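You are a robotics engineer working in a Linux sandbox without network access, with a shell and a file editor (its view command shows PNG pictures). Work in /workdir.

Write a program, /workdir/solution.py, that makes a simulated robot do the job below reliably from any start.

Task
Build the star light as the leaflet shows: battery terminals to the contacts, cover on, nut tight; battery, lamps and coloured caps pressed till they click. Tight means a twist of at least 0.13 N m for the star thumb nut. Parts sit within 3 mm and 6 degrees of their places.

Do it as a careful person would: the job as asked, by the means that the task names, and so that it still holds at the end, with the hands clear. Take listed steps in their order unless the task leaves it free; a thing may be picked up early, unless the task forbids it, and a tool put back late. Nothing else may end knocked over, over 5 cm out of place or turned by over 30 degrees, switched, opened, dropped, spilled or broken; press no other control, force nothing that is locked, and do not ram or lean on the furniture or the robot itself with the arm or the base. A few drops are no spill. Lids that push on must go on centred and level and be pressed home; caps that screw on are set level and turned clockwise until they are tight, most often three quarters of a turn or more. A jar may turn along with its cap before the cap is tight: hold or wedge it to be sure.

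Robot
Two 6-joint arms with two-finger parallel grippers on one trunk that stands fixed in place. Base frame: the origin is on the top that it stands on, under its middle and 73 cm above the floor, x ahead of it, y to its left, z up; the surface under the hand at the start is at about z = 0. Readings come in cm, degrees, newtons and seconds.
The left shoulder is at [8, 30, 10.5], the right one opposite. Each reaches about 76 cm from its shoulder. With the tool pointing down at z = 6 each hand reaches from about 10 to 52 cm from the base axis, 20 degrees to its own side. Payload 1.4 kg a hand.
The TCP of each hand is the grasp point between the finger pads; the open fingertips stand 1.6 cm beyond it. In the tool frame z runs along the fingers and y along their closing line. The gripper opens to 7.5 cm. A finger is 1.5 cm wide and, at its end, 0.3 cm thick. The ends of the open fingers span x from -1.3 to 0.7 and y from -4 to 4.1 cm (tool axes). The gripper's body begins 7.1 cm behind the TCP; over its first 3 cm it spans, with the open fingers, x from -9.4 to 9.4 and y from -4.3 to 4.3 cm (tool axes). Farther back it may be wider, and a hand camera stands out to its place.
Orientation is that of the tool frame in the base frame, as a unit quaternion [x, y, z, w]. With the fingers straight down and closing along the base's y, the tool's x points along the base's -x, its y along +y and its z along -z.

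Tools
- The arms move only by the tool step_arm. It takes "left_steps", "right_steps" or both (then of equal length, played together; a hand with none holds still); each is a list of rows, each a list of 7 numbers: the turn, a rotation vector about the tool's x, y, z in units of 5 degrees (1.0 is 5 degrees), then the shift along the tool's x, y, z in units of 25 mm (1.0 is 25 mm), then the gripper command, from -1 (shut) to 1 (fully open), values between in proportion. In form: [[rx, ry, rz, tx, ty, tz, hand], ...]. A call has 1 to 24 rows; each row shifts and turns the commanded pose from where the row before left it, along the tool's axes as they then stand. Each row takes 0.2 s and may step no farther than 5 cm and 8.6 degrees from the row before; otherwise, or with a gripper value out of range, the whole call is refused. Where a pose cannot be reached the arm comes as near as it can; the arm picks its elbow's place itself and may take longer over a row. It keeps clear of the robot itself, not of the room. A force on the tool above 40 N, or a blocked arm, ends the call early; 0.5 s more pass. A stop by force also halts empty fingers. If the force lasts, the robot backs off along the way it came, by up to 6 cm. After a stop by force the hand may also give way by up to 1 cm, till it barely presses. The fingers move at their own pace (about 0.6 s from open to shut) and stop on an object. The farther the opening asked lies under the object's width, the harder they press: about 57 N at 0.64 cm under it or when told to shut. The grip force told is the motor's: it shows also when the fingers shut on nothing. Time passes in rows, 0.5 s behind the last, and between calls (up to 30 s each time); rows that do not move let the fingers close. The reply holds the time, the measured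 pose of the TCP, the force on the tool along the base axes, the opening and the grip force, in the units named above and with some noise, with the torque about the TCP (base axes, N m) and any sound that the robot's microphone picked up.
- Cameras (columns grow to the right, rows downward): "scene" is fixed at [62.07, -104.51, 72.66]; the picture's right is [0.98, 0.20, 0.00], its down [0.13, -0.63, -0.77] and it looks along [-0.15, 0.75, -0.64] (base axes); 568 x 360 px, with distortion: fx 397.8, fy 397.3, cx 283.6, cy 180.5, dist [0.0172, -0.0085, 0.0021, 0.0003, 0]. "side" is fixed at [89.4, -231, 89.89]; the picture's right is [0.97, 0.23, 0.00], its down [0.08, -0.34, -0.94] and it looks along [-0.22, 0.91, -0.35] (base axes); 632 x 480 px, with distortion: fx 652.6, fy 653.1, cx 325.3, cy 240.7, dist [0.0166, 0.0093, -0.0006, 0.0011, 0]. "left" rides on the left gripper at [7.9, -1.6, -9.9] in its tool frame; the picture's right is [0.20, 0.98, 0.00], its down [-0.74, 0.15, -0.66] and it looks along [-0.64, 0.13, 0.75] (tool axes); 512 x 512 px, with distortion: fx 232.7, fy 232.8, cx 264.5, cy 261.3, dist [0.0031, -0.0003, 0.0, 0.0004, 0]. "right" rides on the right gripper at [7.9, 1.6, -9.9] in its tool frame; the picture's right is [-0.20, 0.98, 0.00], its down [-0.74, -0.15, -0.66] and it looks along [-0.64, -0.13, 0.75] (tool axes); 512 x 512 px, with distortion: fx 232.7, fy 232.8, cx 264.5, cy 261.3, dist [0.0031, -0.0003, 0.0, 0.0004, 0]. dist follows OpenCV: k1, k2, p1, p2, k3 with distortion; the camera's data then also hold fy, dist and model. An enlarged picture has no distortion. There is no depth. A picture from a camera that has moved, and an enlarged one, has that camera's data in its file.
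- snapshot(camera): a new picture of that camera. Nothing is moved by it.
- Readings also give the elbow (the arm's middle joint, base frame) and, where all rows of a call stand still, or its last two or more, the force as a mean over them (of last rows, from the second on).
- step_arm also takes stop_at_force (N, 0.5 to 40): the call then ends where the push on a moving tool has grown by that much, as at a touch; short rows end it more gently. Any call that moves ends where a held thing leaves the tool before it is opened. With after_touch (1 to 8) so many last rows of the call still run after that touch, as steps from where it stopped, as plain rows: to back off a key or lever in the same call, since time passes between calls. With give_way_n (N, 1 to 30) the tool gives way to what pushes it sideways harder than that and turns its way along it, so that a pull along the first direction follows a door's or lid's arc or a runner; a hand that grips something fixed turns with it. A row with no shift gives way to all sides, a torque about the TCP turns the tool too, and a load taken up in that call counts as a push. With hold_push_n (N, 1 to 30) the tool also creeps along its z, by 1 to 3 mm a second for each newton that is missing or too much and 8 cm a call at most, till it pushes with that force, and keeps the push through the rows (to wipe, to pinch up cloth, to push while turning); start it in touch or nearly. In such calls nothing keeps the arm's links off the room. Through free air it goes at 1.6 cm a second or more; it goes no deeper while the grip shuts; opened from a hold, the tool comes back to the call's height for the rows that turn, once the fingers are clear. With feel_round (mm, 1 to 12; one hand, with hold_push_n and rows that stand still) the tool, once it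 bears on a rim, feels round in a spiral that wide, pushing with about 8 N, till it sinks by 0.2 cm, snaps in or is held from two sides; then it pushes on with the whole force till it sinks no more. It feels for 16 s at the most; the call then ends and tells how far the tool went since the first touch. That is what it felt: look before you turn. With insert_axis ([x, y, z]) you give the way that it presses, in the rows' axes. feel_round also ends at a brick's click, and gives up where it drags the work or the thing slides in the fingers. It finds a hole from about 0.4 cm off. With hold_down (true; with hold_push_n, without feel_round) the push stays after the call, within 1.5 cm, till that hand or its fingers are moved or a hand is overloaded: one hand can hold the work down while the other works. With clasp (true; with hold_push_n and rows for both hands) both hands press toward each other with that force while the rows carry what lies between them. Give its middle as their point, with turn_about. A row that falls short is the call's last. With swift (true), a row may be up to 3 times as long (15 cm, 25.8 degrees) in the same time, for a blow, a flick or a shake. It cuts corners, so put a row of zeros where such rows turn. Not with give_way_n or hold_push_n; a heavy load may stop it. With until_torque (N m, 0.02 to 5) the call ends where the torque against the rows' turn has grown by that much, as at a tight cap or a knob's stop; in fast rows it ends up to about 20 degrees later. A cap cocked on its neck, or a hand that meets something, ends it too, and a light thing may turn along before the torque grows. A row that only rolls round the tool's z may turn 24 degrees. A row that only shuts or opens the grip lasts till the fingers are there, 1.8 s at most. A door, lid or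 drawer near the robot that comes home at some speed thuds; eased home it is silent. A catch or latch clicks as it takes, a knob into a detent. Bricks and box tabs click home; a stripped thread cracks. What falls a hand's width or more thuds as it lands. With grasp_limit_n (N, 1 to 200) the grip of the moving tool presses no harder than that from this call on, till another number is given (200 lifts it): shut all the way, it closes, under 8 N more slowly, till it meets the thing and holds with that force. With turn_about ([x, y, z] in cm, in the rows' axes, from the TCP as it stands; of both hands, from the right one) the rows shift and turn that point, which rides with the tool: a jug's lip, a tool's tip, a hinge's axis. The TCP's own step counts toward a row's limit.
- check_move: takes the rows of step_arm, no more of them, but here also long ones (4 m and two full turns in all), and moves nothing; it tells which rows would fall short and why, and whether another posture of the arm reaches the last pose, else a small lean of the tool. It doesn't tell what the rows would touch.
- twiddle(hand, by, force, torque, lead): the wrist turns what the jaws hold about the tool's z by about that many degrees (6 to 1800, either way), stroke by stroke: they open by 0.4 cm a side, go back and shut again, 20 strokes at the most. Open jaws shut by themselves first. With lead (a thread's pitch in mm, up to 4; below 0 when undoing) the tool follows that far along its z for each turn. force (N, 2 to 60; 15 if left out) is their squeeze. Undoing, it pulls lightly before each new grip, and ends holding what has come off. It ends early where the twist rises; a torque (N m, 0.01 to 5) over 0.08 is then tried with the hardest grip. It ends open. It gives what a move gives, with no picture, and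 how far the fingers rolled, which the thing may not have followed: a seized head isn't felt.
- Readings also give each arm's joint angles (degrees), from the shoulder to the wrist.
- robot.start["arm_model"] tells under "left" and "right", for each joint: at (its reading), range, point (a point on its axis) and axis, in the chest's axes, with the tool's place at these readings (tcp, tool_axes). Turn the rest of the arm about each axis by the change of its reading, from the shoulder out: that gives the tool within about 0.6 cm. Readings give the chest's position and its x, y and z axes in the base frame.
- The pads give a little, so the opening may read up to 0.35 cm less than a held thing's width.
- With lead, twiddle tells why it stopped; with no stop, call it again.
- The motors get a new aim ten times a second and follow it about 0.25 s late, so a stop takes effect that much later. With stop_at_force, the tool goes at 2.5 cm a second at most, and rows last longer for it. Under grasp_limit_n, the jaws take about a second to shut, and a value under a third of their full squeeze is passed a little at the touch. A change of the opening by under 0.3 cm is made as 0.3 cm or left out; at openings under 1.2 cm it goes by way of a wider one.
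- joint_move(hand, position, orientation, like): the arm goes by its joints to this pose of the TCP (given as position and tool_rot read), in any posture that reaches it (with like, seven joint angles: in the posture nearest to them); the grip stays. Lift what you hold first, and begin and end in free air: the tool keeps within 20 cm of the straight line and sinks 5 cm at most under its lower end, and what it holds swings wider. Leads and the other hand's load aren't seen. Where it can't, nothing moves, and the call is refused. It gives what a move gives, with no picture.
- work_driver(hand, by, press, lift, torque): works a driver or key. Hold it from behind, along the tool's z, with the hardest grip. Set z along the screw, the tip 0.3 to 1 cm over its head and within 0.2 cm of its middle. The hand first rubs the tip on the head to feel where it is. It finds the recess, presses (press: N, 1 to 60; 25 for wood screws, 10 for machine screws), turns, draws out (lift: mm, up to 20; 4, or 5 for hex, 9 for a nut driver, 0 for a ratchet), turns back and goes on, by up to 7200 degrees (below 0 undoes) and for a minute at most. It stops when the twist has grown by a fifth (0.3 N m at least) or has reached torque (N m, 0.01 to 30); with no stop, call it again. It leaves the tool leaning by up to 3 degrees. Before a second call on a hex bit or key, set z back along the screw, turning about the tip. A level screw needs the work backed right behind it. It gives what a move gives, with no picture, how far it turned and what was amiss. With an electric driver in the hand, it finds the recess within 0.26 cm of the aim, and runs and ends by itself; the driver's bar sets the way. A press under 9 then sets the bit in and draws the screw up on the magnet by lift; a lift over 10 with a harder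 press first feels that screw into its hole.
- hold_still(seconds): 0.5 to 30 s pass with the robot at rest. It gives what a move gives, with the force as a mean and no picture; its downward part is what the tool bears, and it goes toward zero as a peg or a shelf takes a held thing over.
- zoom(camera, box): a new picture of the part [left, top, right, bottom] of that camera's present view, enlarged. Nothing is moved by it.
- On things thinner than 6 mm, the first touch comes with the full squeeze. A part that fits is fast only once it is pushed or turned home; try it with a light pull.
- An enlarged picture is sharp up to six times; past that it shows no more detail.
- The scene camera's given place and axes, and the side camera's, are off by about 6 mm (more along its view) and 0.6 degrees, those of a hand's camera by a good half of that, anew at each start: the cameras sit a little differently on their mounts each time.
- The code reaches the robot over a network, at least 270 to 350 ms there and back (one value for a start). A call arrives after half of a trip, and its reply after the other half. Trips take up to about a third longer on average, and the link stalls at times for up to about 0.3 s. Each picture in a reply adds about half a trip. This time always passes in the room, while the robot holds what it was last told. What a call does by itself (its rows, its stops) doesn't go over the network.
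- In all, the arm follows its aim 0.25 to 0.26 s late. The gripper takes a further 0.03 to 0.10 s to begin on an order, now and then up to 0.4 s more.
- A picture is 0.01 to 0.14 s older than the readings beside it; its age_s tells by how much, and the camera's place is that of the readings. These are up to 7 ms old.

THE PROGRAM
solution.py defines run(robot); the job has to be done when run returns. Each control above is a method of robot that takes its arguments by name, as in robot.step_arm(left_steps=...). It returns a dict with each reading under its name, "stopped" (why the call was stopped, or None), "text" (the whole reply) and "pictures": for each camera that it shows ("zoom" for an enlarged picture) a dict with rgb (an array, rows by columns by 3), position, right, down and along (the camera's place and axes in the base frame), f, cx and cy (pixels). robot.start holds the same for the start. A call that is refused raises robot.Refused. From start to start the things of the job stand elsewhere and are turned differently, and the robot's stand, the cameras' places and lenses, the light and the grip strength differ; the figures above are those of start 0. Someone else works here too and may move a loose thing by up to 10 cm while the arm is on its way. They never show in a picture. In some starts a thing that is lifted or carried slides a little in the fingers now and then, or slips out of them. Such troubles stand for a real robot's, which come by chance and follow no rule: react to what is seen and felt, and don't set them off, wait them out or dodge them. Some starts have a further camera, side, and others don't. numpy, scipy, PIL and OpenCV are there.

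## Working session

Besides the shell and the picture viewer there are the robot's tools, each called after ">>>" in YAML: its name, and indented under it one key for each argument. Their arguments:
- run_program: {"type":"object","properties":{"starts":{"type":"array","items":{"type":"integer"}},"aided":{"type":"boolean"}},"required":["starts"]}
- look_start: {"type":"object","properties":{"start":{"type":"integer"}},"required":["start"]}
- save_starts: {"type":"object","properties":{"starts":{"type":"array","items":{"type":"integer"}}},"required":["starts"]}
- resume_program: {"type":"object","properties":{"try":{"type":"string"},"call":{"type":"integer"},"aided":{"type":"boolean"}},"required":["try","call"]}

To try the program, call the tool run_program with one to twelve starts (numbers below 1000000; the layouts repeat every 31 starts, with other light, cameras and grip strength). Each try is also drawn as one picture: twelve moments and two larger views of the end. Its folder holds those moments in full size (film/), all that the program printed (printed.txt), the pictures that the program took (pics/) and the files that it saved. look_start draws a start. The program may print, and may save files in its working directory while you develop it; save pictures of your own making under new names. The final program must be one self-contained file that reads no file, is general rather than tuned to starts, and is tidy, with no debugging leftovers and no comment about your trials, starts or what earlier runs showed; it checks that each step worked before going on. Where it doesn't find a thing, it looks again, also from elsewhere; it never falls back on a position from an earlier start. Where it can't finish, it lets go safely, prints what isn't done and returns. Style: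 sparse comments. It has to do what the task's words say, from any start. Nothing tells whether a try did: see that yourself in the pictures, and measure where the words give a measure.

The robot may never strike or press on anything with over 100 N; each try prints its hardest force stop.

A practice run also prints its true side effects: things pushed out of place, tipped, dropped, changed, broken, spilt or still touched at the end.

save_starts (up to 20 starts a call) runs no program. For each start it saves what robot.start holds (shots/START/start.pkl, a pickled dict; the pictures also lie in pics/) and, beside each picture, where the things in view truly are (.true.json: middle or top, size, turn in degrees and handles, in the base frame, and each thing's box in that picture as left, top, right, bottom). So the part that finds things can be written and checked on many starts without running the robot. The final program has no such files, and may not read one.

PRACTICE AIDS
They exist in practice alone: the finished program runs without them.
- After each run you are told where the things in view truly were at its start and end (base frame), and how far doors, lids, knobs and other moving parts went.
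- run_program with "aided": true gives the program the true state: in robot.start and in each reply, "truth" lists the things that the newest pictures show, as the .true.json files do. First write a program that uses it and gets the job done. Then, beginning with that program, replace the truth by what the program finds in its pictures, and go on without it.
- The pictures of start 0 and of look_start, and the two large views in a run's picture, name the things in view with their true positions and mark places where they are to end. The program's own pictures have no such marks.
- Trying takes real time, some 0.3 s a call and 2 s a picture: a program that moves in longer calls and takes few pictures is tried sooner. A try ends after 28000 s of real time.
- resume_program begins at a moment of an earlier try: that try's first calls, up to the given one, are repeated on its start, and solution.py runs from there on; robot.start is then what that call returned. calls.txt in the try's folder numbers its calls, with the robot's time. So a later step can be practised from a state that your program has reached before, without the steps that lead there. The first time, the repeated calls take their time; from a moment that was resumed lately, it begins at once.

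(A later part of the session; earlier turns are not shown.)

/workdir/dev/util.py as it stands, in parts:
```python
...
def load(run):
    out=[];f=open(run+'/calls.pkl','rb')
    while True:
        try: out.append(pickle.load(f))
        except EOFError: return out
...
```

```bash
cd /workdir; cat src/j_handle.py src/k_fit.py src/l_job.py
```

```text
# ---------------------------------------------------------- handling parts

SHORT, PADS = shift(z=0.3), np.array([0, 0, 1.1])


class Handler(Finder):
    """Takes parts up, turns them over and sets them down."""

    def final_grips(self, kind):
        """The grips in which a part can be fitted."""
        down = kind.grips[:, 2, 2]
        return (kind.grip_costs < 1.9) & (down < (-0.999 if kind in (BATTERY, COVER, NUT) else -0.5))

    def free_places(self, kind):
        return [place for place in kind.places if not any(part.place is place for part in self.parts)]

    def goal(self, place):
        """A pose just short of a place: the fingers have to be free that far."""
        return SHORT @ self.star.T @ place

    def cost_to_fit(self, kind, space):
        return np.min([Choice(self.arm, space, kind, self.goal(place), self.final_grips(kind)).cost
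                       for place in self.free_places(kind)], 0)

    def stages(self, part, space):
        """Free places to set a part down on, the roomiest first."""
        spots = np.array(STAGES, float)
        level = lookup(self.ground, spots)
        room = [sum(space.room(np.r_[spot, z][None], radius) > -0.2 for radius in (2.6, 3.6, 5, 7))
                for spot, z in zip(spots, level)]
        way = norm(spots - part.last_seen[:2])
        order = np.argsort(way / 20 + np.arange(len(spots)) / 10 + (level < 0.5) - room)
        return [spots[k] for k in order if room[k] >= 2]

    def plan(self, part):
        """The cost, tool pose and opening of the best grip, and whether the part can be fitted from it."""
        arm, kind, space = self.arm, part.kind, self.space(part)
        here = Choice(arm, space, kind, part.body.T)
        direct = self.cost_to_fit(kind, space)
        detour = np.full(len(direct), np.inf)
        if (here.cost + kind.grip_costs + direct).min() > 5:
            bare, wanted = Space(self.ground, []), np.isfinite(here.cost)
            for (rest, turns), yaw in itertools.product(kind.rests, (0, 120, 240)):
                P = kind.lying(rot(Z, yaw) @ rest, STAGES[-1], self.ground)
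                detour = np.minimum(detour, 6 + 12 * turns + np.minimum(Choice(arm, bare, kind, P, wanted).cost, 10) / 2)
        total = here.cost + kind.grip_costs + np.minimum(direct, detour)
        k = np.argmin(total + np.nan_to_num(effort(arm.joints(here.T), arm.q)) / 50)
        return total[k], here.T[k], here.opening[k], kind.widths[k], direct[k] <= detour[k]

    def above(self, T, height):
        return self.arm.tool(self.arm.raised(T, height, way_up(T))[-1])

    def lower(self, T, point, heights=(2.2, 1.1, 0.5), within=0.07):
        """Comes down on a pose in steps, each of which corrects what the soft joints left."""
        arm, up = self.arm, way_up(T)
        for height in heights:
            if arm.aim(self.above(T, height), point, stop_at_force=15):
                return False
            log('  lower', height, arm.miss(T, point), untwist(inv(T) @ arm.T)[3:], arm.reading('ft_force'))  #DBG
        for _ in range(3):
            if norm(np.cross(arm.miss(T, point), up)) < within:
                break
            arm.aim(self.above(T, heights[-1]), point, stop_at_force=15)
            log('  lower+', arm.miss(T, point), untwist(inv(T) @ arm.T)[3:])  #DBG
        return True

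    def lift(self, height):
        T = self.arm.T
        return self.arm.follow(self.arm.raised(T, height, way_up(T)), 2)

    def pick(self, part):
        """Takes a part up; tells whether it can be fitted in this grip."""
        arm, kind = self.arm, part.kind
        cost, T, opening, width, direct = self.plan(part)
        for _ in range(4):
            if not np.isfinite(cost):
                raise Trouble(f"no grip on the {kind.name}")
            arm.opening = min(opening + 1.5, FULL_OPEN)
            self.travel(self.above(T, max(6.8 - T[2, 3] - 1.6 * T[2, 2], 4)))
            self.examine(arm.snapshot(), part.body.p)
            if not part.body or not self.confirm(part):
                raise Trouble(f"the {kind.name} has moved")
            before = T
            cost, T, opening, width, direct = self.plan(part)
            change = untwist(inv(before) @ T)
            log('plan', kind.name, round(cost, 1), 'open', opening, 'width', width, direct, 'tool z', T[:3, 2], 'y', T[:3, 1], change)  #DBG
            if np.isfinite(cost) and norm(change[:3]) < 1.5 and norm(change[3:]) < 20:
                break
        else:
            raise Trouble(f"no settled grip on the {kind.name}")
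        self.grasp(part, T, opening, width)
        part.body = None
        self.lift(4)
        self.look_in_hand()
        return direct

    def grasp(self, part, T, opening, width):
        """Comes down round a part from just above it and closes the fingers."""
        arm, kind = self.arm, part.kind
        arm.opening = opening
        if not self.lower(T, PADS) or arm.aim(T, PADS, stop_at_force=15) and arm.miss(T, PADS)[2] > 0.3:
            raise Trouble(f"the fingers met something above the {kind.name}")
        log('  at grip', arm.miss(T, PADS), untwist(inv(T) @ arm.T)[3:], arm.reading('ft_force'))  #DBG
        part.in_hand = inv(arm.T) @ part.body.T
        part.in_hand[1, 3] = (inv(T) @ part.body.T)[1, 3]
        arm.set_opening(0, grasp_limit_n=kind.squeeze)
        log('  closed', arm.width, width, arm.reading('grasp_force'), arm.miss(T, PADS))  #DBG
        if not 1.0 < arm.width < width + 0.5:
            raise Trouble(f"the {kind.name} was not gripped")
        self.held = part

    def look_in_hand(self):
        """Measures how the held part sits in the fingers."""
        arm, part = self.arm, self.held
        kind, others = part.kind, self.scenery()
        if arm.width < 0.9:
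            raise Trouble(f"the {kind.name} slipped out")
        view = self.close_up(kind, apply(arm.T, part.in_hand[:3, 3]))
        tool = view.hand[0].T
        pads = tool @ shift(z=1)

        def fitted(T, reaches, spread, turn, scale):
            crop = view.crop(T[:3, 3], 2 * kind.radius + 4, scale / kind.radius ** 0.7)
            sigma = [spread, 0.1, spread, turn / 2, turn, turn / 2]
            return rated(Fit(kind.shape.at(T), [crop], others, sigma, pads, reaches, step=4), kind, [crop], others)

        start = tool @ part.in_hand
        fit = fitted(start, (20, 10, 6, 4, 3), 0.2, 6, 45)
        if fit.merit < 0.6:
            turns = [pads @ pose(rot(axis, angle)) @ inv(pads) @ start for axis in (X, Y, Z) for angle in (-25, 25)]
            fit = max([fit] + [fitted(T, (24, 12, 6, 4, 3), 0.5, 15, 35) for T in [start] + turns],
                      key=lambda fit: fit.merit)
            fit = fitted(fit.T, (6, 4, 3), 0.15, 4, 55)
        log('in hand', kind.name, round(fit.merit, 2), round(fit.support, 2), 'dp', (inv(tool) @ fit.T - part.in_hand)[:3, 3], 'dz', (inv(tool) @ fit.T - part.in_hand)[:3, 2] / DEG, 'at', (inv(tool) @ fit.T)[:3, 3], arm.width); dump(view, 'hand', [kind.shape.at(fit.T)], others)  #DBG
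        if fit.support > 0.35:
            part.in_hand = inv(tool) @ fit.T
        return fit.support > 0.35

    def holding_at(self, P, space, roll=None):
        part = self.held
        return Choice(self.arm, space, part.kind, P, None, inv(part.in_hand)[None], np.array([self.arm.width]), roll)

    def set_down(self):
        """Lays the held part where the next grip on it is a good one."""
        arm, part, space = self.arm, self.held, self.space()
        kind, options = part.kind, []
        onward = self.cost_to_fit(kind, space) + kind.grip_costs
        for rank, spot in enumerate(self.stages(part, space)[:6]):
            for rest, turns in kind.rests:
                for yaw in [0] if kind.is_round and abs(rest[2, 2]) > 0.9 else range(0, 360, 20):
                    P = kind.lying(rot(Z, yaw) @ rest, spot, self.ground)
                    here = self.holding_at(SHORT @ P, space)
                    if np.isfinite(here.cost[0]):
                        after = (Choice(arm, space, kind, P, np.isfinite(onward)).cost + onward).min()
                        options.append((here.cost[0] + min(after, 15) + 12 * turns + rank / 2, P, here))
            if options and min(option[0] for option in options) < 7 + rank:
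                break
        if not options:
            raise Trouble(f"no place to set the {kind.name} down")
        cost, P, here = min(options, key=lambda option: option[0])
        log('set down', kind.name, round(cost, 1), P[:3, 3], P[2, :3], here.T[0][:3, 2])  #DBG
        T = inv(SHORT) @ here.T[0]
        self.travel(self.above(T, 2.5))
        self.lower(T, part.in_hand[:3, 3], (1.0,), 0.5)
        arm.aim(T, part.in_hand[:3, 3], stop_at_force=8)
        part.put(P)
        self.let_go(here.opening[0])

    def let_go(self, opening):
        self.arm.set_opening(min(opening, FULL_OPEN))
        self.held = None
        self.lift(4.5)
# ------------------------------------------------------------ fitting parts

# The nut is turned in strokes from this roll of the wrist. The torque read includes the wrist's own friction.
FIRST_ROLL, STROKE, TIGHT = -100, 205, 0.28


class Fitter(Handler):
    """Brings parts to their places on the star and makes them fast."""

    def move_star(self, T):
        T = pose(rot(Z, heading(T[:3, 0])), (*T[:2, 3], 0))
        for part in self.parts:
            if part.place is not None:
                part.put(T @ inv(self.star.T) @ part.body.T)
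        self.star = STAR.at(T)
        self.lay_ground()

    def sight(self, place):
        """Where a place lies as seen from here, and a close picture of it. The star may have slid on its board."""
        arm, whole = self.arm, self.arm.snapshot()
        load = [self.held.kind.shape.at(arm.T @ self.held.in_hand)] if self.held else []
        others = self.scenery()[1:] + load
        fit = Fit(self.star, [whole], others, [0.4, 0.4, 0.1, 0.3, 0.3, 1.5], reaches=(12, 6, 4), step=4)
        if fit.support < 0.5:
            fit = Fit(self.star, [whole], others, [2, 2, 0.1, 0.3, 0.3, 10], reaches=(60, 40, 24, 12, 6, 4), step=4)
        if fit.support < 0.45:
            raise Trouble("the star was not seen")
        self.move_star(fit.T)
        point = apply(self.star.T, place[:3, 3])
        close = arm.zoom(point, 11)
        fit = Fit(STAR.at(fit.T), [whole, close.crop(point, 12, 35)], self.scenery()[1:] + load,
                  [0.15, 0.15, 0.1, 0.4, 0.4, 0.4], pose(p=point), (5, 4, 3), step=4)
        log('sight', round(fit.support, 2), fit.count, untwist(fit.T)); dump(close, 'sight', [STAR.at(fit.T)], self.scenery()[1:] + load)  #DBG
        return fit.T @ place, close

    def bring(self):
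        """Holds the part above a free place; returns that, the tool's pose with the part seated, and the opening."""
        arm, part = self.arm, self.held
        kind, hover = part.kind, part.kind.entry + (2.6 if part.kind is COVER or part.kind in CAPS.values() else 1.2)
        for _ in range(4):
            options = [(self.holding_at(self.goal(place), self.space(), FIRST_ROLL if kind is NUT else None), place)
                       for place in self.free_places(kind)]
            choice, place = min(options, key=lambda option: option[0].cost[0])
            log('bring', kind.name, [round(o[0].cost[0], 1) for o in options], choice.T[0][:3, 2])  #DBG
            if not np.isfinite(choice.cost[0]):
                return None
            T, before = inv(SHORT) @ choice.T[0], part.in_hand
            if norm(untwist(inv(self.above(T, hover)) @ arm.T) / (1.5, 1.5, 1.5, 12, 12, 12)) > 1:
                self.travel(self.above(T, hover + 0.8))
            arm.aim(self.above(T, hover), before[:3, 3])
            self.look_in_hand()
            if norm((part.in_hand - before)[:3, 3]) < 0.5 and angle_between(before[:3, 2], part.in_hand[:3, 2]) < 6:
                break
        P = inv(self.star.T @ place) @ T @ before
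        P = self.sight(place)[0] @ P
        if kind.is_round:
            held = T[:3, :3] @ part.in_hand[:3, :3]
            P = pose(swing(held[:, 2], P[:3, 2]) @ held, P[:3, 3])
        return place, P @ inv(part.in_hand), choice.opening[0], hover

    def sink(self, T, hover):
        """Lowers the held part into its place, feeling round for it if it bears on a rim."""
        arm, kind = self.arm, self.held.kind
        tip, loose = apply(self.held.in_hand, kind.tip), 0.7 if kind is NUT else 0.45
        if self.lower(T, tip, np.linspace(hover, kind.entry + 0.3, int(hover - kind.entry) + 2)[1:]):
            for height in np.arange(kind.entry - 0.1, 0, -0.4):
                stopped = arm.aim(shift(z=height) @ T, tip, stop_at_force=6)
                log('  sink', round(height, 1), arm.miss(T, tip), round(arm.height_over(T, tip), 2), arm.reading('ft_force'))  #DBG
                if stopped or arm.height_over(T, tip) > height + 0.3:
                    break
        arm.push(6)
        log('  sunk', arm.miss(T, tip), round(arm.height_over(T, tip), 2), arm.reading('ft_force'))  #DBG
        for reach in (2, 4):
            if arm.height_over(T, tip) < loose or "snap" in arm.heard or arm.width < 0.9:
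                break
            arm.push(8, 3, feel_round=reach)
            log('  felt', arm.miss(T, tip), round(arm.height_over(T, tip), 2), arm.reading('ft_force'))  #DBG
        return arm.height_over(T, tip) < loose + 0.15 or "snap" in arm.heard

    def press(self):
        """Presses the held part ever harder till it clicks."""
        for force in (10, 15, 20, 25, 30):
            if "snap" in self.arm.heard or self.arm.push(force):
                break
            log('  press', force, self.arm.T[:3, 3], self.arm.reading('ft_force'), self.arm.width)  #DBG
        self.arm.push(2)
        return "snap" in self.arm.heard

    def stroke(self, T, axis):
        """Turns the gripped nut clockwise; the push keeps the star from turning along. Tells if it is tight."""
        arm, angles = self.arm, np.linspace(0, STROKE, 42)
        arm.push(6, 4)
        T = shift(z=arm.miss(T, PADS)[2]) @ T
        path = arm.joints(pose(p=axis) @ pose(rot(Z, -angles)) @ pose(p=-axis) @ T, True)
        stopped = arm.follow(path[1:], until_torque=0.18, hold_push_n=6)
        log('  stroke', arm.miss(T, PADS), arm.reading('torque'), arm.width, arm.q[5])  #DBG
        for _ in range(8 if stopped and arm.width > 0.9 else 0):
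            arm.send([(0, 0, 0, 0, 0, 3)] + [(0,) * 6] * 2, hold_push_n=6)
            log('  twist', arm.reading('torque'), arm.width, arm.q[5])  #DBG
            if arm.reading("torque")[2] > TIGHT:
                return True
        return False

    def tighten(self, nut):
        arm = self.arm
        R = self.holding_at(self.goal(nut.place), self.space(), FIRST_ROLL).T[0][:3, :3]
        R = rot(Z, heading(R[:, 0])) @ rot(X, 180)
        for _ in range(20):
            T = arm.T
            if self.stroke(T, apply(T, nut.in_hand[:3, 3])):
                return True
            arm.set_opening(4)
            self.held, nut.in_hand = None, shift(*nut.in_hand[:2, 3], 1.25)
            T = pose(R, nut.body.p) @ inv(nut.in_hand)
            T[2, 3] = nut.place[2, 3] + 1.25
            angles = np.linspace((heading(R[:, 0]) - heading(arm.T[:3, 0])) % 360, 0, 42)
            arm.follow(arm.joints(pose(p=nut.body.p) @ pose(rot(Z, -angles)) @ pose(p=-nut.body.p) @ T, True))
            T = pose(R, self.sight(nut.place)[0][:3, 3]) @ inv(nut.in_hand)
            arm.aim(T, PADS)
            log('  regrip', arm.miss(T, PADS))  #DBG
            arm.set_opening(0, grasp_limit_n=NUT.squeeze)
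            if arm.width < 1.8:
                raise Trouble("the nut was not gripped")
            self.held = nut
        return False

    def sits(self, part):
        """Looks whether a part is where it belongs."""
        goal, view = self.sight(part.place)
        kind, others = part.kind, self.scenery(part)
        views = [view.crop(goal[:3, 3], 2 * kind.radius + 4, 45 / kind.radius ** 0.7)]
        fit = rated(Fit(kind.shape.at(goal), views, others, [0.2, 0.2, 0.2, 3, 3, 3], reaches=(16, 8, 4, 3), step=4),
                    kind, views, others)
        off = untwist(inv(goal) @ fit.T)
        log('sits', kind.name, round(fit.merit, 2), round(fit.support, 2), off); dump(view, 'sits', [kind.shape.at(fit.T)], others)  #DBG
        return fit.merit > 0.25 and norm(off[:2]) < 0.4 and norm(off[3:5]) < 10

    def fit(self):
        """Fits the held part; tells whether that could be tried in this grip."""
        arm, part, brought = self.arm, self.held, self.bring()
        if brought is None:
            return False
        place, T, opening, hover = brought
        arm.heard = ""
        if not self.sink(T, hover):
            raise Trouble(f"the {part.kind.name} did not go in")
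        part.place = place
        part.put(self.star.T @ place)
        self.secure(part, opening)
        return True

    def secure(self, part, opening):
        kind = part.kind
        fast = kind is COVER or (self.tighten(part) if kind is NUT else self.press())
        self.let_go(4 if kind is NUT else opening)
        if not self.sits(part):
            part.place = None
            raise Trouble(f"the {kind.name} does not sit right")
        part.fitted = fast
        if not fast:
            raise Trouble(f"the {kind.name} is not fast")

    def take_hold(self, part):
        """Grips a part that stands in its place from straight above, to make it fast."""
        arm, kind = self.arm, part.kind
        upright = self.final_grips(kind) & (kind.grips[:, 2, 2] < -0.999)
        choice = Choice(arm, self.space(part), kind, self.goal(part.place), upright,
                        roll=FIRST_ROLL if kind is NUT else None)
        k = np.argmin(choice.cost + kind.grip_costs)
        if not np.isfinite(choice.cost[k]):
            raise Trouble(f"no grip on the {kind.name}")
        arm.opening, T = choice.opening[k], shift(z=-0.15) @ choice.T[k]
        self.travel(self.above(T, 4.5))
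        T = inv(self.star.T @ part.place) @ T
        self.grasp(part, self.sight(part.place)[0] @ T, choice.opening[k], kind.widths[k])
        arm.heard = ""
        return choice.opening[k]
# ---------------------------------------------------------------- the job

class Builder(Fitter):
    """Works through the leaflet's steps."""

    def advance(self, todo):
        """Does the next thing that one of these parts needs."""
        if self.held:
            if self.held not in todo or not self.fit():
                self.set_down()
        elif placed := [part for part in todo if part.place is not None]:
            self.secure(placed[0], self.take_hold(placed[0]))
        elif seen := [part for part in todo if part.body]:
            costs = [self.plan(part)[0] + 3 * part.failures for part in seen]
            self.current = seen[np.argmin(costs)]
            log('CHOOSE', self.current.kind.name, np.array(costs))  #DBG
            if not self.pick(self.current):
                self.set_down()
        else:
            self.survey(lambda: any(part.body for part in todo))
            if not any(part.body for part in todo):
                raise Trouble(f"the {todo[0].kind.name} was not found")

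    def recover(self):
        """Gets the hand free after a step went wrong."""
        arm, part = self.arm, self.held
        if part and arm.width < 0.9:
            if part.place is None:
                part.last_seen = apply(arm.T, PADS)
            self.held = None
        elif part and part.place is not None:
            self.held = None
        if not self.held:
            arm.set_opening(min(max(arm.opening, arm.width + 1), FULL_OPEN))
        self.lift(4)

    def complete(self, group):
        troubles = 0
        for _ in range(12 * len(group) + 12):
            todo = [part for part in group if not part.fitted]
            if not todo or troubles > 5 + 2 * len(group):
                break
            self.current = self.held or todo[0]
            try:
                self.advance(todo)
                checkpoint(self, [p.kind.name for p in self.parts if p.fitted][-1:])  #DBG
            except Trouble as trouble:
                log('TROUBLE', trouble); print('trouble:', trouble)  #DBG
                troubles += 1
                self.current.failures += 1
                self.recover()
        return all(part.fitted for part in group)

    def steps(self):
        return self.parts[:1], self.parts[1:2], self.parts[2:3], self.parts[3:8], self.parts[8:]

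    def build(self):
        self.park_other_arm()
        self.calibrate()
        self.survey(lambda: not self.missing())
        checkpoint(self, 'surveyed')  #DBG
        all(self.complete(group) for group in self.steps())
```

```bash
cd /workdir; cat dev/lib2.py dev/exp.py dev/util.py dev/fake.py; cat L; cat solution.py; ls dev runs
```

```text
import sys,pickle,time,os
sys.path[:0]=['/workdir/dev']
import numpy as np
np.set_printoptions(suppress=True,linewidth=250,precision=2)
_log=None;REC=None
def log(*a):
    global _log
    if REC is None:
        if os.environ.get('V'): print(*a)
        return
    if _log is None: _log=open('log.txt','w')
    print(f'[{REC.n-1} {REC.clock:.0f}s]',*a,file=_log,flush=True)
def dump(v,name,bodies,others):
    if REC is None: return
    import cv2,util
    im=util.draw(v,bodies,others,1,step=6);cv2.imwrite(f'd{REC.n-1:04d}_{name}.jpg',im)
    pickle.dump(dict(png=cv2.imencode('.png',util.u8(v))[1],T=v.T,f=v.f,centre=v.centre,tool=v.hand[0].T,gap=REC.gap,gain=REC.bench.arm.gain,bodies=[b.T for b in bodies],parts=[(p.kind.name,p.body and p.body.T) for p in REC.bench.parts]),open(f'd{REC.n-1:04d}_{name}.pkl','wb'))
class Rec:
    """wraps robot, records all replies (pictures lie in pics/)"""
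    def __init__(s,robot):
        global REC
        REC=s;s.robot=robot;s.start=robot.start;s.Refused=robot.Refused;s.n=0;s.f=open('calls.pkl','wb');s.clock=0;s.gap=7.5;s.save('start',{},robot.start)
    def save(s,name,kw,r):
        d={k:v for k,v in r.items() if k!='pictures'};d['pictures']={k:{a:b for a,b in v.items() if a!='rgb'} for k,v in r.get('pictures',{}).items()}
        pickle.dump((s.n,name,kw,d),s.f);s.f.flush();s.n+=1;s.last=r;s.clock=r.get('clock',s.clock);s.gap=r.get('right_grip_width',s.gap)
        if r.get('stopped'): log('   STOP',name,r['stopped'])
        for k,v in r.items():
            if 'sound' in k or 'hear' in k or 'micro' in k: log('   SOUND',k,v)
    def __getattr__(s,name):
        def call(**kw):
            r=getattr(s.robot,name)(**kw);s.save(name,kw,r);return r
        return call
def checkpoint(b,tag=''):
    if REC is None: return
    a,c=b.arm,b.calibration
    st=dict(n=REC.n,start=REC.start,arm={k:v for k,v in vars(a).items() if k not in('robot',)},cal={k:v for k,v in vars(c).items() if k!='arm'},
        parts=[{k:(v.T if k=='body' and v else v) for k,v in vars(p).items() if k!='kind'} for p in b.parts],held=b.held and b.parts.index(b.held),perches=b.perches,lookouts=None,star=b.star.T)
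    st['start']={**REC.start,'pictures':{k:{**v,'rgb':np.zeros(v['rgb'].shape[:2]+(0,),np.uint8)} for k,v in REC.start['pictures'].items()}}
    pickle.dump(st,open(f'cp{REC.n-1}.pkl','wb'));log('CHECKPOINT',tag)
def restore(robot,cls,path,n=None):
    import core
    st=pickle.load(open(path,'rb'));r=Rec(robot);r.start=st['start'];r.n=st['n'] if n is None else n+1;b=r.bench=cls(r);vars(b.arm).update(st['arm'])
    if 'right_position' in robot.start: b.arm.reply=robot.start
    b.calibration=core.Calibration.__new__(core.Calibration);vars(b.calibration).update(st['cal'],arm=b.arm)
    for p,d in zip(b.parts,st['parts']):
        vars(p).update(d);p.body=None if d['body'] is None else p.kind.shape.at(d['body'])
        if p.place is not None: p.place=min(p.kind.places,key=lambda x:np.abs(x-p.place).sum())
    b.held=None if st['held'] is None else b.parts[st['held']];b.perches=st['perches'];b.lookouts=st['lookouts'];b.star=core.STAR.at(st.get('star',np.eye(4)));b.lay_ground()
    return b
from lib2 import *
from core import *
import lib2
def show(b,tag,T,pt=np.array([0,0,1.])):
    a=b.arm;log(tag,'miss',a.miss(T,pt),'rot',untwist(inv(T)@a.T)[3:],'F',a.reading('ft_force'),'w',a.width)
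def text(b): log('   TEXT',b.arm.reply['text'].replace('\n',' | ')[:900]);log('   KEYS',list(b.arm.reply))
def snap(b,tag,p,span=10):
    import cv2,util
    v=b.arm.zoom(np.array(p,float),span);cv2.imwrite(f'd{lib2.REC.n-1:04d}_{tag}.jpg',util.u8(v));return v
def side(b,tag,p,cam='scene',half=30):
    import cv2
    v=View(b.robot.start['pictures'][cam]|{'rgb':np.zeros((360,568,3),np.uint8)});x,y=v.project(apply(b.arm.kit,np.array(p,float)))
    r=b.robot.zoom(camera=cam,box=[int(x-half*1.5),int(y-half),int(x+half*1.5),int(y+half)]);cv2.imwrite(f'd{lib2.REC.n-1:04d}_{tag}.jpg',r['pictures']['zoom']['rgb'][:,:,::-1])
def fetch(b,part,goals):
    for _ in range(4):
        if b.pick(part,goals): return
        b.set_down(goals)
def begin(robot,cls):
    robot=Rec(robot);b=robot.bench=cls(robot)
    b.park_other_arm();b.calibrate();b.survey(lambda: not b.missing());checkpoint(b,'surveyed');return b
def tx(b): 
    r=b.arm.reply;log('   R',{k.replace('right_',''):v for k,v in r.items() if not k.startswith('left') and k not in('truth','text','pictures','chest position','chest axes','right_elbow','right_tool_rot','clock','right_ft_force','right_position')})
def truth(b,*names):
    r=b.robot.snapshot(camera='right');t=r.get('truth')
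    if isinstance(t,dict): t=sum((v for v in t.values() if isinstance(v,list)),[])
    log('   TRUTH',[(x['name'][-9:],x['centre'],x['yaw'],x['tilt']) for x in t if any(n in x['name'] for n in names) and abs(x['centre'][0]-42.5)<13 and abs(x['centre'][1]+18)<13])
import sys,json,glob,pickle,time
sys.path[:0]=['/workdir/dev','/workdir']
from core import *
import core
from mont import mont
np.set_printoptions(suppress=True,linewidth=200,precision=2)
def loadpic(p):
    c=json.load(open(p[:-4]+'.json'));c['rgb']=cv2.imread(p)[:,:,::-1].copy();return c
def load(run):
    out=[];f=open(run+'/calls.pkl','rb')
    while True:
        try: out.append(pickle.load(f))
        except EOFError: return out
def draw(v,bodies,others=(),sc=1,col=(0,0,255),step=5,im=None):
    if im is None: im=cv2.resize(u8(v),None,fx=sc,fy=sc,interpolation=cv2.INTER_CUBIC if sc>=1 else cv2.INTER_AREA)
    for b in bodies:
        P,n,c,_=outline(b,v,list(others),step)
        if not len(P): continue
        f,w=nearest_edges(edge_response(v,v.project(P),n,c,3,1.1),3);w=w/(1+(f/1.2)**2)**2
        for p,ww in zip((v.project(P)+.5)*sc-.5,w): cv2.circle(im,tuple(np.rint(p*16).astype(int)),10,(0,220,0) if ww>.25 else col,-1,cv2.LINE_AA,4)
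    return im
def bundle(make,key,items,free,reaches=(6,4,3,3),psig=.2):
    """items: [view,T,others,sigma,frame or None]; refines PRM[key][free] and poses"""
    n=len(free);P=core.PRM[key]
    X0=[it[1].copy() for it in items]
    for L in reaches:
        S=make();dS=[]
        for j in free: P[j]+=1e-3;dS.append(np.vstack([s.points for s in make()]));P[j]-=1e-3
        V0=np.vstack([s.points for s in S]);off=np.cumsum([0]+[len(s.points) for s in S]);B=[]
        for v,T,o,sg,F in items:
            pl,nn,c,src=outline(Body(S,T),v,o,4);F=pose(p=T[:3,3]) if F is None else F
            J=edge_jacobian(v,pl,nn,F);k,ia,ib=src[:,:3].astype(int).T;t=src[:,3:]
            K=np.array([((((d-V0)[off[k]+ia]*(1-t)+(d-V0)[off[k]+ib]*t)@T[:3,:3].T@F[:3,:3])*J[:,:3]).sum(1)*1e3 for d in dS]).T
            B.append((J,K,*nearest_edges(edge_response(v,v.project(pl),nn,c,L,1+L/24),L),F))
        x=np.zeros(n+6*len(items))
        for it in range(6):
            H=np.zeros((len(x),)*2);g=np.zeros(len(x));H[:n,:n]=np.eye(n)/psig**2;q=[]
            for i,(J,K,d,w,F) in enumerate(B):
                ix=np.r_[0:n,n+6*i:n+6*i+6];M=np.c_[K,J];r=d-M@x[ix];W=w/(1+(r/max(1,L/(2+it)))**2)**2
                H[np.ix_(ix,ix)]+=M.T@(M*W[:,None]);g[ix]+=M.T@(W*d);e=untwist(inv(F)@items[i][1]@inv(X0[i])@F);s=np.array(items[i][3])
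                H[ix[n:],ix[n:]]+=9/s**2;g[ix[n:]]-=9*e/s**2;q.append(W.mean())
            x=np.linalg.solve(H,g)
        for a,j in enumerate(free): P[j]+=x[a]
        for i,it in enumerate(items): F=B[i][4];it[1]=F@twist(x[n+6*i:n+6*i+6])@inv(F)@it[1]
    print(key,np.round(P,3).tolist(),'support',np.round(np.mean(q),2))
GAIN=pickle.load(open('/workdir/dev/gain.pkl','rb'))
def u8(v): return np.clip(v.rgb[:,:,::-1],0,255).astype(np.uint8)
def loadview(f):
    d=pickle.load(open(f,'rb'));v=View.__new__(View)
    if 'png' in d: d['rgb']=cv2.imdecode(d['png'],1)[:,:,::-1]
    v.rgb,v.T,v.f,v.centre=(d['rgb']*GAIN.get(os.path.dirname(f),1)).astype(np.float32),d['T'],d['f'],d['centre'];v.size=np.array(v.rgb.shape[1::-1])
    v.hand=[Body(hand_solids(d.get('gap',7.5)),d['tool'])] if d['tool'] is not None else [];v.d=d
    return v
def kind_of(name):
    if 'cap' in name: return CAPS[name.split()[0]]
    return {'push-in lamp':LAMP,'star thumb nut':NUT,'block battery':BATTERY,'star battery cover':COVER}.get(name)
def true_kit(run):
    s=int(run.split('start')[1].split('/')[0].split('_')[0])%31
    return pose(rot(Z,-45),{13:(39.04,-21.76,0),17:(35.54,-25.26,0),27:(39.04,-21.76,0),28:(39.04,-21.76,0)}.get(s,(42.54,-18.26,0)))
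G0=stamp(np.zeros(CELLS,np.float32),KIT)
from util import *
class FakeRobot:
    def __init__(s,n): s.start=pickle.load(open(f'/workdir/shots/{n}/start.pkl','rb'))
LAY=pickle.load(open('/workdir/dev/layouts.pkl','rb'))
def fake_bench(n,seed=0,cls=None):
    b=(cls or Bench)(FakeRobot(n));K=b.arm.kit=true_kit(f'start{n}');b.lay_ground();rng=np.random.default_rng(seed);b.parts=[]
    for t in LAY[n]:
        k=kind_of(t['name']);p=apply(inv(K),np.array(t['centre']));part=Part(k);yaw=t['yaw']+45
        if k.is_round: R=rot(Z,yaw+rng.choice([90,-90]))@rot(Y,t['tilt'])
        else: R=rot(Z,yaw)
        if t['tilt'] not in (0,90):
            d=terrain(b.ground,p[:2],k.radius+.3)[1]
            if d is not None: R=rot(Z,heading(d)+180*(t['tilt']<90))@rot(Y,t['tilt']) if k.is_round else rot(np.cross(Z,d),t['tilt'])@R
        part.body=k.shape.at(pose(R,p));b.parts.append(part)
    return b
#!/bin/bash
# L run_start [from-pattern]
f=/workdir/runs/$1/log.txt
sed -n "/${2:-CHECKPOINT surveyed}/,\$p" $f | sed 's/np.float64//g; s/  */ /g' | cut -c1-${3:-220}
import sys; sys.path.insert(0,'/workdir/dev')
from exp import *
def run(robot):
    robot=Rec(robot);b=robot.bench=Builder(robot)
    b.build();print([p.kind.name for p in b.parts if not p.fitted])
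dev:
__pycache__
ba.py
clean.py
core.py
exp.py
fake.py
gain.pkl
kin.py
layouts.pkl
lib.py
lib2.py
off.py
t1.py
t10.py
t11.py
t12.py
t13.py
t14.py
t15.py
t16.pkl
t16.py
t16.txt
t17.py
t18.py
t19.py
t2.pkl
t2.py
t20.py
t21.py
t22.py
t23.py
t24.py
t3.pkl
t3.py
t4.py
t5.py
t6.py
t7.py
t8.py
t9.py
util.py
vis0.py

runs:
003_start0
005_start1
006_start20
006_start3
007_start20
008_start12
008_start17
008_start19
008_start20
008_start3
008_start8
009_start3
009_start45
009_start8
010_start12
010_start20
010_start7
011_start20
011_start7
012_start7
013_start7
014_start7
015_start7
016_start7
017_start7
018_start7
019_start7
020_start12
020_start7
```

View /workdir/start0/pics/000_scene.png

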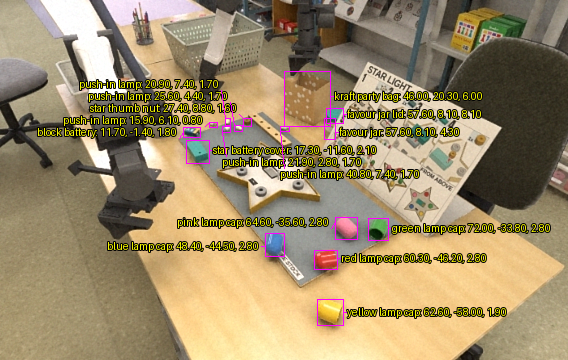

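```bash
cd /workdir; ls runs/020_start7 | grep -v '^d0' | head -80; ./L 020_start7 "^\[255 " 200 | grep -v lower | head -150
```

```text
calls.pkl
calls.txt
cp106.pkl
cp125.pkl
cp255.pkl
cp265.pkl
cp324.pkl
cp339.pkl
cp34.pkl
cp389.pkl
cp404.pkl
cp44.pkl
cp456.pkl
cp468.pkl
cp517.pkl
cp528.pkl
cp597.pkl
cp60.pkl
cp612.pkl
cp623.pkl
cp668.pkl
cp686.pkl
cp73.pkl
cp78.pkl
cp89.pkl
film
film.png
log.txt
pics
printed.txt
solution.py
[255 500s] sight 0.78 741 [ 0.05 0.07 -0.07 -0.28 0.05 0.35]
[255 500s] sits nut 0.54 0.7 [ 0.01 0.01 -0.04 -0.72 -0.28 -0.41]
[255 500s] CHECKPOINT ['nut']
[255 500s] CHOOSE lamp [9.37 6.33 6.49 2.68 1.32]
[258 508s] confirm lamp [(0.59), (0.6)] 0.58 [ 0.03 -0.02 0.12 -0.03 -0.81 -0.08] [-30.96 7.52 1.65] [-1. -0. 0.02]
[258 508s] plan lamp 1.1 open 3.17 width 1.57 True tool z [ 0. 0.69 -0.72] y [-1. 0. 0.] [ 0.09 0.02 -0.07 -0.02 0.81 -0.02]
[262 516s] at grip [-0.03 0.03 0. ] [ 0.3 -0.31 -0.55] [ 0.7 -0.5 2.2]
[263 518s] closed 1.4 1.57 21.3 [-0.01 0.13 0. ]
[265 520s] in hand lamp 0.07 0.21 dp [-0.03 0.06 0.16] dz [ 5.67 -15.48 10.14] at [-0.08 0.06 1.36] 1.4
[265 520s] CHECKPOINT ['nut']
[265 520s] bring lamp [(inf), (9.9), (2.7), (0.7), (1.2)] [ 0.66 -0.23 -0.71]
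[268 526s] in hand lamp 0.45 0.28 dp [ 0.19 -0.24 0.27] dz [-6.47 8.37 -4.72] at [ 0.14 -0.24 1.47] 1.4
[270 526s] sight 0.86 675 [ 0.02 0.46 -0.13 -0.33 -0.13 0.43]
[273 531s] sink 0.9 [0.17 0.03 1.26] 1.41 [-2.5 2.1 5.5]
[274 533s] sunk [ 0.31 -0.02 1.22] 1.39 [-1.8 1.8 6.1]
[275 537s] STOP step_arm stopped in row 3 (right hand): it sank and bears again, or is held from two sides; the commanded pose is now the measured one
[275 537s] felt [0.12 0.05 0.31] 0.32 [ 0.8 -0.2 0.3]
[276 539s] press 10 [-5.82 -6.42 5.05] [-5.2 8.3 11. ] 1.4
[277 541s] press 15 [-5.79 -6.43 4.81] [-8.8 9.4 17.8] 1.42
[278 543s] press 20 [-5.8 -6.5 4.76] [-8.4 9.1 21.6] 1.42
[279 545s] press 25 [-5.8 -6.6 4.66] [-9.6 5.9 26.8] 1.42
[280 548s] press 30 [-5.77 -6.7 4.43] [-9.8 7.9 33.2] 1.42
[285 552s] sight 0.79 771 [ 0.19 0.45 -0.1 -0.16 -0.16 0.98]
[285 552s] sits lamp 0.83 0.79 [-0.01 0. 0.1 0.42 -0.34 -0.02]
[285 552s] TROUBLE the lamp is not fast
[290 560s] sight 0.77 945 [ 0.31 0.26 -0.05 0.1 -0.28 0.71]
[294 566s] at grip [0.04 0.04 0.11] [-0.4 -0.62 0.67] [-0.7 -0.7 1.7]
[295 568s] closed 1.4 1.57 22.0 [-0.04 0.08 -0.04]
[296 570s] press 10 [-4.89 -6.91 5.43] [-2.9 -1. 7.4] 1.4
[297 572s] press 15 [-4.89 -6.94 5.39] [-2.3 -0.5 12.5] 1.4
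[298 574s] press 20 [-4.89 -6.97 5.25] [ 2.3 0.9 21.5] 1.4
[299 576s] press 25 [-4.87 -6.97 4.96] [ 1.5 1.7 21.3] 1.42
[300 578s] press 30 [-5.02 -7.16 4.56] [ 3.1 1.5 28.6] 1.4
[305 584s] sight 0.74 970 [ 0.31 0.21 -0.04 0.06 -0.24 0.86]
[305 584s] sits lamp 0.64 0.71 [-0.01 -0.05 0.21 -0.31 0.11 0.45]
[305 584s] TROUBLE the lamp is not fast
[310 590s] sight 0.77 914 [ 0.33 0.23 -0.07 0.18 -0.14 0.84]
[314 596s] at grip [ 0.07 0.05 -0.02] [-0.46 0.48 -0.33] [-0.4 0.2 1.9]
[315 598s] closed 1.46 1.57 22.3 [-0.07 0.14 -0.12]
[316 600s] press 10 [-4.89 -6.91 5.32] [-2. -0.8 8.6] 1.46
[317 602s] press 15 [-4.86 -6.94 5.28] [ 1.9 0.4 14.1] 1.46
[318 604s] press 20 [-4.89 -6.95 5.23] [ 0.7 0.5 21.2] 1.46
[319 606s] SOUND heard snap
[319 606s] press 25 [-4.94 -7. 5.03] [ 1.5 0.3 23.3] 1.46
[324 611s] sight 0.73 969 [ 0.27 0.18 -0. 0.09 -0.2 1.04]
[324 611s] sits lamp 0.66 0.74 [-0.03 -0.01 0.11 -0.37 -0.39 -0.07]
[324 611s] CHECKPOINT ['lamp']
[324 611s] CHOOSE lamp [12.36 6.38 6.48 3.25]
[327 619s] confirm lamp [(0.35), (0.34)] 0.34 [ 0.03 -0.08 -0.12 -1.93 -0.41 0.03] [-38.62 -11.25 0.75] [-1. -0. 0.02]
[328 619s] cand lamp [-37.07 -10.52 1.67] lamp 0.35 2
[329 619s] confirm lamp [(0.53), (0.56)] 0.52 [-0. 0.11 0.29 0.52 0.2 0.06] [-28.03 -7.54 1.69] [-1. 0. 0.01]
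[329 619s] plan lamp 3.2 open 3.17 width 1.57 True tool z [-0.68 -0.17 -0.71] y [ 0.24 -0.97 0. ] [ 0.21 -0.1 -0.21 0.37 -0.2 0.37]
[336 634s] at grip [ 0.03 -0.01 0.32] [ 0.22 -0.23 -0.61] [-0.7 -0.5 2. ]
[337 636s] closed 1.4 1.57 21.9 [0.05 0.03 0.28]
[339 637s] in hand lamp 0.14 0.13 dp [ 0.03 -0.13 0.13] dz [5.3 5.1 6.47] at [ 0.17 -0.13 1.6 ] 1.4
[339 637s] CHECKPOINT ['lamp']
[339 637s] bring lamp [(inf), (inf), (1.3), (1.1)] [ 0.7 0.02 -0.71]
[342 643s] in hand lamp 0.53 0.4 dp [ 0.11 -0.21 0.19] dz [-6.49 6.39 -5.06] at [ 0.25 -0.21 1.65] 1.4
[342 643s] bring lamp [(1.3), (3.9), (1.4), (1.0)] [ 0.6 -0.06 -0.8 ]
[344 645s] in hand lamp 0.5 0.36 dp [-0.04 -0.01 0.07] dz [-0.43 -0.15 -0.33] at [ 0.21 -0.23 1.72] 1.4
[346 645s] sight 0.78 657 [ 0.15 0.24 -0.16 -0.34 0.02 0.91]
[350 651s] sink 0.9 [-0.1 0.16 0.99] 1.04 [ 0. -0.7 1.6]
[351 652s] STOP step_arm stopped in row 1 (right hand): the force on the tool changed by as much as was asked; the commanded pose now lies on the row's line, as far along as the tool got
[351 652s] sink 0.5 [0.01 0.34 1.09] 1.09 [-3.4 -5.7 -0.1]
[352 654s] sunk [0.16 0.23 0.76] 0.89 [-0.2 1. 5. ]
[353 659s] STOP step_arm stopped in row 3 (right hand): it sank and bears again, or is held from two sides; the commanded pose is now the measured one
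[353 659s] felt [0.75 0.5 0.29] 0.32 [-0.7 -0.6 0.9]
[354 661s] press 10 [-8.82 3.17 5.29] [-4.9 3.9 11.4] 1.42
[355 663s] press 15 [-8.81 3.17 5.15] [-8.7 6.1 16. ] 1.42
[356 665s] press 20 [-8.65 3.14 4.84] [-13.4 7. 21. ] 1.42
[357 667s] press 25 [-8.58 3.1 4.6 ] [-18.4 9.3 26.8] 1.42
[358 669s] press 30 [-8.57 2.91 4.06] [-13.9 5.5 34.8] 1.4
[363 674s] sight 0.75 741 [ 0.22 0.28 -0.05 -0.24 0.01 0.8 ]
[363 674s] sits lamp 0.03 0.07 [ 0.38 -0.25 0.05 0.24 0.22 -0.1 ]
[363 674s] TROUBLE the lamp does not sit right
[365 678s] CHOOSE lamp [6.41 6.49 3.26]
[368 683s] confirm lamp [(0.2), (0.43)] 0.39 [ 0.78 -0.13 0.46 -25.04 75.68 61.52] [-7.45 2.76 4.68] [-0.92 0.3 0.26]
[369 683s] cand lamp [-37.21 -10.43 1.67] lamp 0.22 2
[370 683s] confirm lamp [(0.35), (0.35)] 0.34 [ 0.05 0.02 -0.02 -0.04 -0.25 3.04] [-7.48 2.77 4.63] [-0.9 0.35 0.26]
[370 683s] TROUBLE the lamp has moved
[372 691s] CHOOSE lamp [6.42 6.4 ]
[375 696s] cand lamp [-38.33 -11.43 1.67] lamp 0.57 3
[376 696s] cand lamp [-28.26 -19.58 1.67] lamp 0.18 2
[377 696s] confirm lamp [(0.44), (0.46)] 0.43 [ 0.09 0.13 0.03 0.25 -2.72 5.42] [-28.55 -14.29 1.73] [-1. 0.08 0.05]
[377 696s] plan lamp 6.3 open 3.17 width 1.57 False tool z [ 0.01 0.05 -1. ] y [-0.99 0.15 -0. ] [ 0.03 0.13 0.09 0.01 -2.71 0.33]
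[381 707s] at grip [-0.04 -0.06 0.01] [-0.24 -0.36 1.07] [ 0.1 -0.4 1.8]
[382 709s] closed 1.43 1.57 21.5 [-0.01 0.02 -0.09]
[384 711s] in hand lamp 0.11 0.28 dp [-0.07 -0.11 -0.18] dz [ 0.01 -1.19 1.14] at [-0.03 -0.11 0.98] 1.43
[384 711s] set down lamp 2.6 [-22. 3. 1.68] [-1. 0. 0.] [-0.03 0.07 -1. ]
[389 722s] CHECKPOINT ['lamp']
[389 722s] CHOOSE lamp [12.52 6.28 2.03]
[393 731s] cand lamp [-13.68 12.63 1.67] lamp 0.27 2
[394 731s] confirm lamp [(0.58), (0.61)] 0.56 [ 0.02 0.03 0.57 2.48 -0.8 -0.08] [-22.53 2.78 1.67] [-1. -0. 0.01]
[394 731s] plan lamp 1.3 open 3.17 width 1.57 True tool z [ 0.72 0.23 -0.65] y [-0.3 0.95 0. ] [ 0.5 0.01 -0.39 1.82 -4.19 1.69]
[401 746s] at grip [-0. -0.01 0.3 ] [ 0.67 -0.42 0.15] [ 0.3 -2.7 -0.3]
[402 748s] closed 1.42 1.57 20.3 [0.04 0.1 0.31]
[404 749s] in hand lamp 0.5 0.38 dp [ 0.01 -0.11 0.32] dz [ 1.98 -6.07 2.24] at [ 0.17 -0.11 1.74] 1.42
[404 749s] CHECKPOINT ['lamp']
[404 749s] bring lamp [(2.9), (4.4), (1.6), (1.6)] [ 0.68 -0. -0.73]
[407 757s] in hand lamp 0.5 0.37 dp [ 0.02 -0.14 0.13] dz [-3.96 12. -3.5 ] at [ 0.19 -0.25 1.88] 1.4
[407 757s] bring lamp [(0.9), (4.0), (1.2), (0.9)] [ 0.61 -0.07 -0.79]
[410 760s] in hand lamp 0.65 0.57 dp [0.04 0.03 0.01] dz [-4.84 -1.09 -3.41] at [ 0.22 -0.22 1.89] 1.42
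[410 760s] bring lamp [(0.8), (1.2), (1.1), (0.7)] [ 0.52 -0.05 -0.85]
[412 762s] in hand lamp 0.58 0.5 dp [-0.05 -0. 0.07] dz [ 0.88 -1.43 0.44] at [ 0.17 -0.23 1.96] 1.4
[414 762s] sight 0.8 662 [ 0.26 0.26 -0.07 -0.14 0.04 0.78]
[418 768s] sink 0.9 [-0.01 -0.07 0.9 ] 0.9 [ 2. 4.1 -0.2]
[419 769s] sink 0.5 [-0.02 0.14 0.8 ] 0.81 [0.5 0.3 0.7]
[420 771s] sunk [0.22 0.07 0.53] 0.72 [-1.6 0.2 6.9]
[421 788s] felt [0.21 0.11 0.14] 0.37 [ 1. -3.6 8.3]
[422 790s] press 10 [-9.4 2.64 5.72] [ 3.9 4.9 10.9] 1.4
[423 792s] press 15 [-9.28 2.65 5.51] [ 1.4 0.5 15. ] 1.42
[424 794s] press 20 [-9.05 2.71 4.74] [ 3.5 -0.6 15.6] 1.42
[425 796s] press 25 [-8.9 2.57 4.41] [ 0.9 0.7 22.8] 1.42
[426 798s] press 30 [-8.91 2.52 4. ] [ 0.3 3.9 27.9] 1.42
[431 803s] sight 0.75 721 [ 0.22 0.29 -0.07 -0.18 -0.03 0.82]
[431 803s] sits lamp 0.0 0.08 [ 0.24 0.29 0.08 -0.58 0.36 -0.06]
[431 803s] TROUBLE the lamp does not sit right
[433 807s] CHOOSE lamp [12.47 6.38 3.21]
[436 811s] confirm lamp [(0.0), (0.21)] 0.16 [ 0.69 0.89 0.39 18.07 115.49 44.64] [-7.55 3.79 4.61] [-0.67 0.64 -0.37]
[436 811s] TROUBLE the lamp has moved
[438 817s] CHOOSE lamp [12.39 6.43]
[441 821s] cand lamp [-15.85 -15.05 1.67] lamp 0.27 3
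[442 821s] confirm lamp [(0.72), (0.74)] 0.71 [ 0.01 -0.15 -0.02 -0.39 -0.07 -0.02] [-20.19 -8.98 1.66] [-1. 0. 0.01]
[442 821s] plan lamp 6.4 open 3.17 width 1.57 False tool z [ 0.24 -0.06 -0.97] y [-0.25 -0.97 -0. ] [ 0.02 -0.14 0.02 0.1 -0.07 -0.38]
[448 833s] at grip [ 0.05 -0. 0.24] [ 0.66 -0.22 0.93] [-0.3 -0.2 0.8]
[449 835s] closed 1.4 1.57 22.4 [0.01 0.01 0.13]
[451 836s] in hand lamp 0.27 0.33 dp [-0.36 -0.18 0.25] dz [ 1.38 -0.33 -4.48] at [-0.37 -0.18 1.65] 1.4
[451 836s] set down lamp 1.8 [-22. -10. 1.68] [-1. 0. 0.] [ 0.19 0.17 -0.97]
[456 846s] CHECKPOINT ['lamp']
[456 846s] CHOOSE lamp [12.57 1.55]
[460 854s] cand lamp [ 21.67 -14.03 1.67] lamp 0.39 3
[461 854s] confirm lamp [(0.57), (0.61)] 0.56 [ 0.01 -0.01 0.41 0.83 -0.95 -0.04] [-22.32 -10.26 1.68] [-1. -0. 0.02]
[461 854s] plan lamp 1.3 open 3.17 width 1.57 True tool z [ 0.59 0.48 -0.66] y [-0.63 0.78 0. ] [ 0.25 0.02 -0.31 0.63 0.95 0.54]
[465 864s] at grip [-0.04 0.07 0.03] [-0.36 -0.69 0.81] [ 0.6 -0.5 1.1]
[466 867s] closed 1.43 1.57 21.6 [-0.08 0.1 -0.03]
[468 868s] in hand lamp 0.3 0.22 dp [-0.12 0.14 -0.05] dz [ 11.52 -16.11 17.32] at [-0.14 0.14 1.19] 1.43
[468 868s] CHECKPOINT ['lamp']
[468 868s] bring lamp [(1.9), (8.2), (0.9), (0.8)] [ 0.63 0. -0.77]
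[471 876s] in hand lamp 0.61 0.52 dp [-0.02 -0.24 0.32] dz [-6.58 6.38 -4.27] at [-0.05 -0.24 1.56] 1.43
[471 876s] bring lamp [(1.2), (1.5), (1.3), (0.9)] [ 0.53 -0.02 -0.85]
[474 879s] in hand lamp 0.58 0.43 dp [-0.19 -0.01 0.18] dz [ 4.81 -1.26 3.14] at [-0.24 -0.25 1.74] 1.43
[476 879s] sight 0.83 665 [ 0.23 0.34 -0.1 -0.12 0.03 0.79]
[479 884s] sink 0.9 [0.1 0.04 0.94] 0.98 [0.6 0.5 1.2]
[480 885s] sink 0.5 [ 0.04 -0.01 0.64] 0.67 [-0.1 -0.2 1.2]
[481 886s] sink 0.1 [ 0.22 -0.02 0.57] 0.73 [-2.2 1.3 6.2]
[482 888s] sunk [ 0.3 -0. 0.54] 0.75 [-2.6 1.4 8.1]
[483 905s] felt [0.44 0.05 0.32] 0.57 [-1.3 0.8 9.5]
[484 922s] STOP step_arm stopped in row 3 (right hand): it sank and bears again, or is held from two sides; the commanded pose is now the measured one
[484 922s] felt [-0.49 -0.46 -0.43] -0.39 [-1.4 -1.4 1.4]
[485 924s] press 10 [-9.83 2.14 4.87] [-5.1 3.4 11. ] 1.4
```

```bash
cd /workdir; ls runs/020_start7/d0*hand.jpg | tr '\n' ' '; cat mont.py; python3 - <<'E'
import cv2,glob,pickle
import numpy as np
fs=[f'runs/020_start7/d{n:04d}_hand.pkl' for n in (265,268,339,342,404,407,412,468)]
ims=[]
for f in fs:
    d=pickle.load(open(f,'rb'));im=cv2.imdecode(d['png'],1);print(im.shape,d['f'],d['centre'])
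    ims.append(cv2.resize(im,(400,400)))
cv2.imwrite('m.png',np.vstack([np.hstack(ims[:4]),np.hstack(ims[4:])]))
E
```

```text
runs/020_start7/d0044_hand.jpg runs/020_start7/d0047_hand.jpg runs/020_start7/d0073_hand.jpg runs/020_start7/d0089_hand.jpg runs/020_start7/d0093_hand.jpg runs/020_start7/d0125_hand.jpg runs/020_start7/d0128_hand.jpg runs/020_start7/d0265_hand.jpg runs/020_start7/d0268_hand.jpg runs/020_start7/d0339_hand.jpg runs/020_start7/d0342_hand.jpg runs/020_start7/d0344_hand.jpg runs/020_start7/d0384_hand.jpg runs/020_start7/d0404_hand.jpg runs/020_start7/d0407_hand.jpg runs/020_start7/d0410_hand.jpg runs/020_start7/d0412_hand.jpg runs/020_start7/d0451_hand.jpg runs/020_start7/d0468_hand.jpg runs/020_start7/d0471_hand.jpg runs/020_start7/d0474_hand.jpg runs/020_start7/d0512_hand.jpg runs/020_start7/d0528_hand.jpg runs/020_start7/d0531_hand.jpg runs/020_start7/d0534_hand.jpg runs/020_start7/d0537_hand.jpg runs/020_start7/d0607_hand.jpg runs/020_start7/d0623_hand.jpg runs/020_start7/d0626_hand.jpg runs/020_start7/d0629_hand.jpg runs/020_start7/d0668_hand.jpg runs/020_start7/d0671_hand.jpg import sys, cv2, numpy as np
def mont(ims, cols, out, labels=None, scale=1):
    ims=[cv2.resize(i,None,fx=scale,fy=scale,interpolation=cv2.INTER_CUBIC if scale>1 else cv2.INTER_AREA) if scale!=1 else i for i in ims]
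    h=max(i.shape[0] for i in ims); w=max(i.shape[1] for i in ims)
    rows=(len(ims)+cols-1)//cols
    M=np.zeros((rows*h,cols*w,3),np.uint8)
    for k,i in enumerate(ims):
        r,c=divmod(k,cols); M[r*h:r*h+i.shape[0],c*w:c*w+i.shape[1]]=i
        if labels: cv2.putText(M,str(labels[k]),(c*w+4,r*h+18),0,0.6,(0,0,255),2)
    cv2.imwrite(out,M)
if __name__=='__main__':
    out=sys.argv[1]; cols=int(sys.argv[2]); sc=float(sys.argv[3]); fs=sys.argv[4:]
    mont([cv2.imread(f) for f in fs],cols,out,[f.split('/')[-1][:-4] if 'shots' not in f else f.split('/')[1] for f in fs],sc)
(512, 512, 3) 889.2 [249.9 336.8]
(512, 512, 3) 889.2 [249.9 336.8]
(512, 512, 3) 902.6 [253.6 361.1]
(512, 512, 3) 902.6 [253.6 361.1]
(512, 512, 3) 902.6 [253.6 361.1]
(512, 512, 3) 916.2 [261.4 370.7]
(512, 512, 3) 916.2 [265.3 378.6]
(512, 512, 3) 889.2 [249.9 340.6]
```

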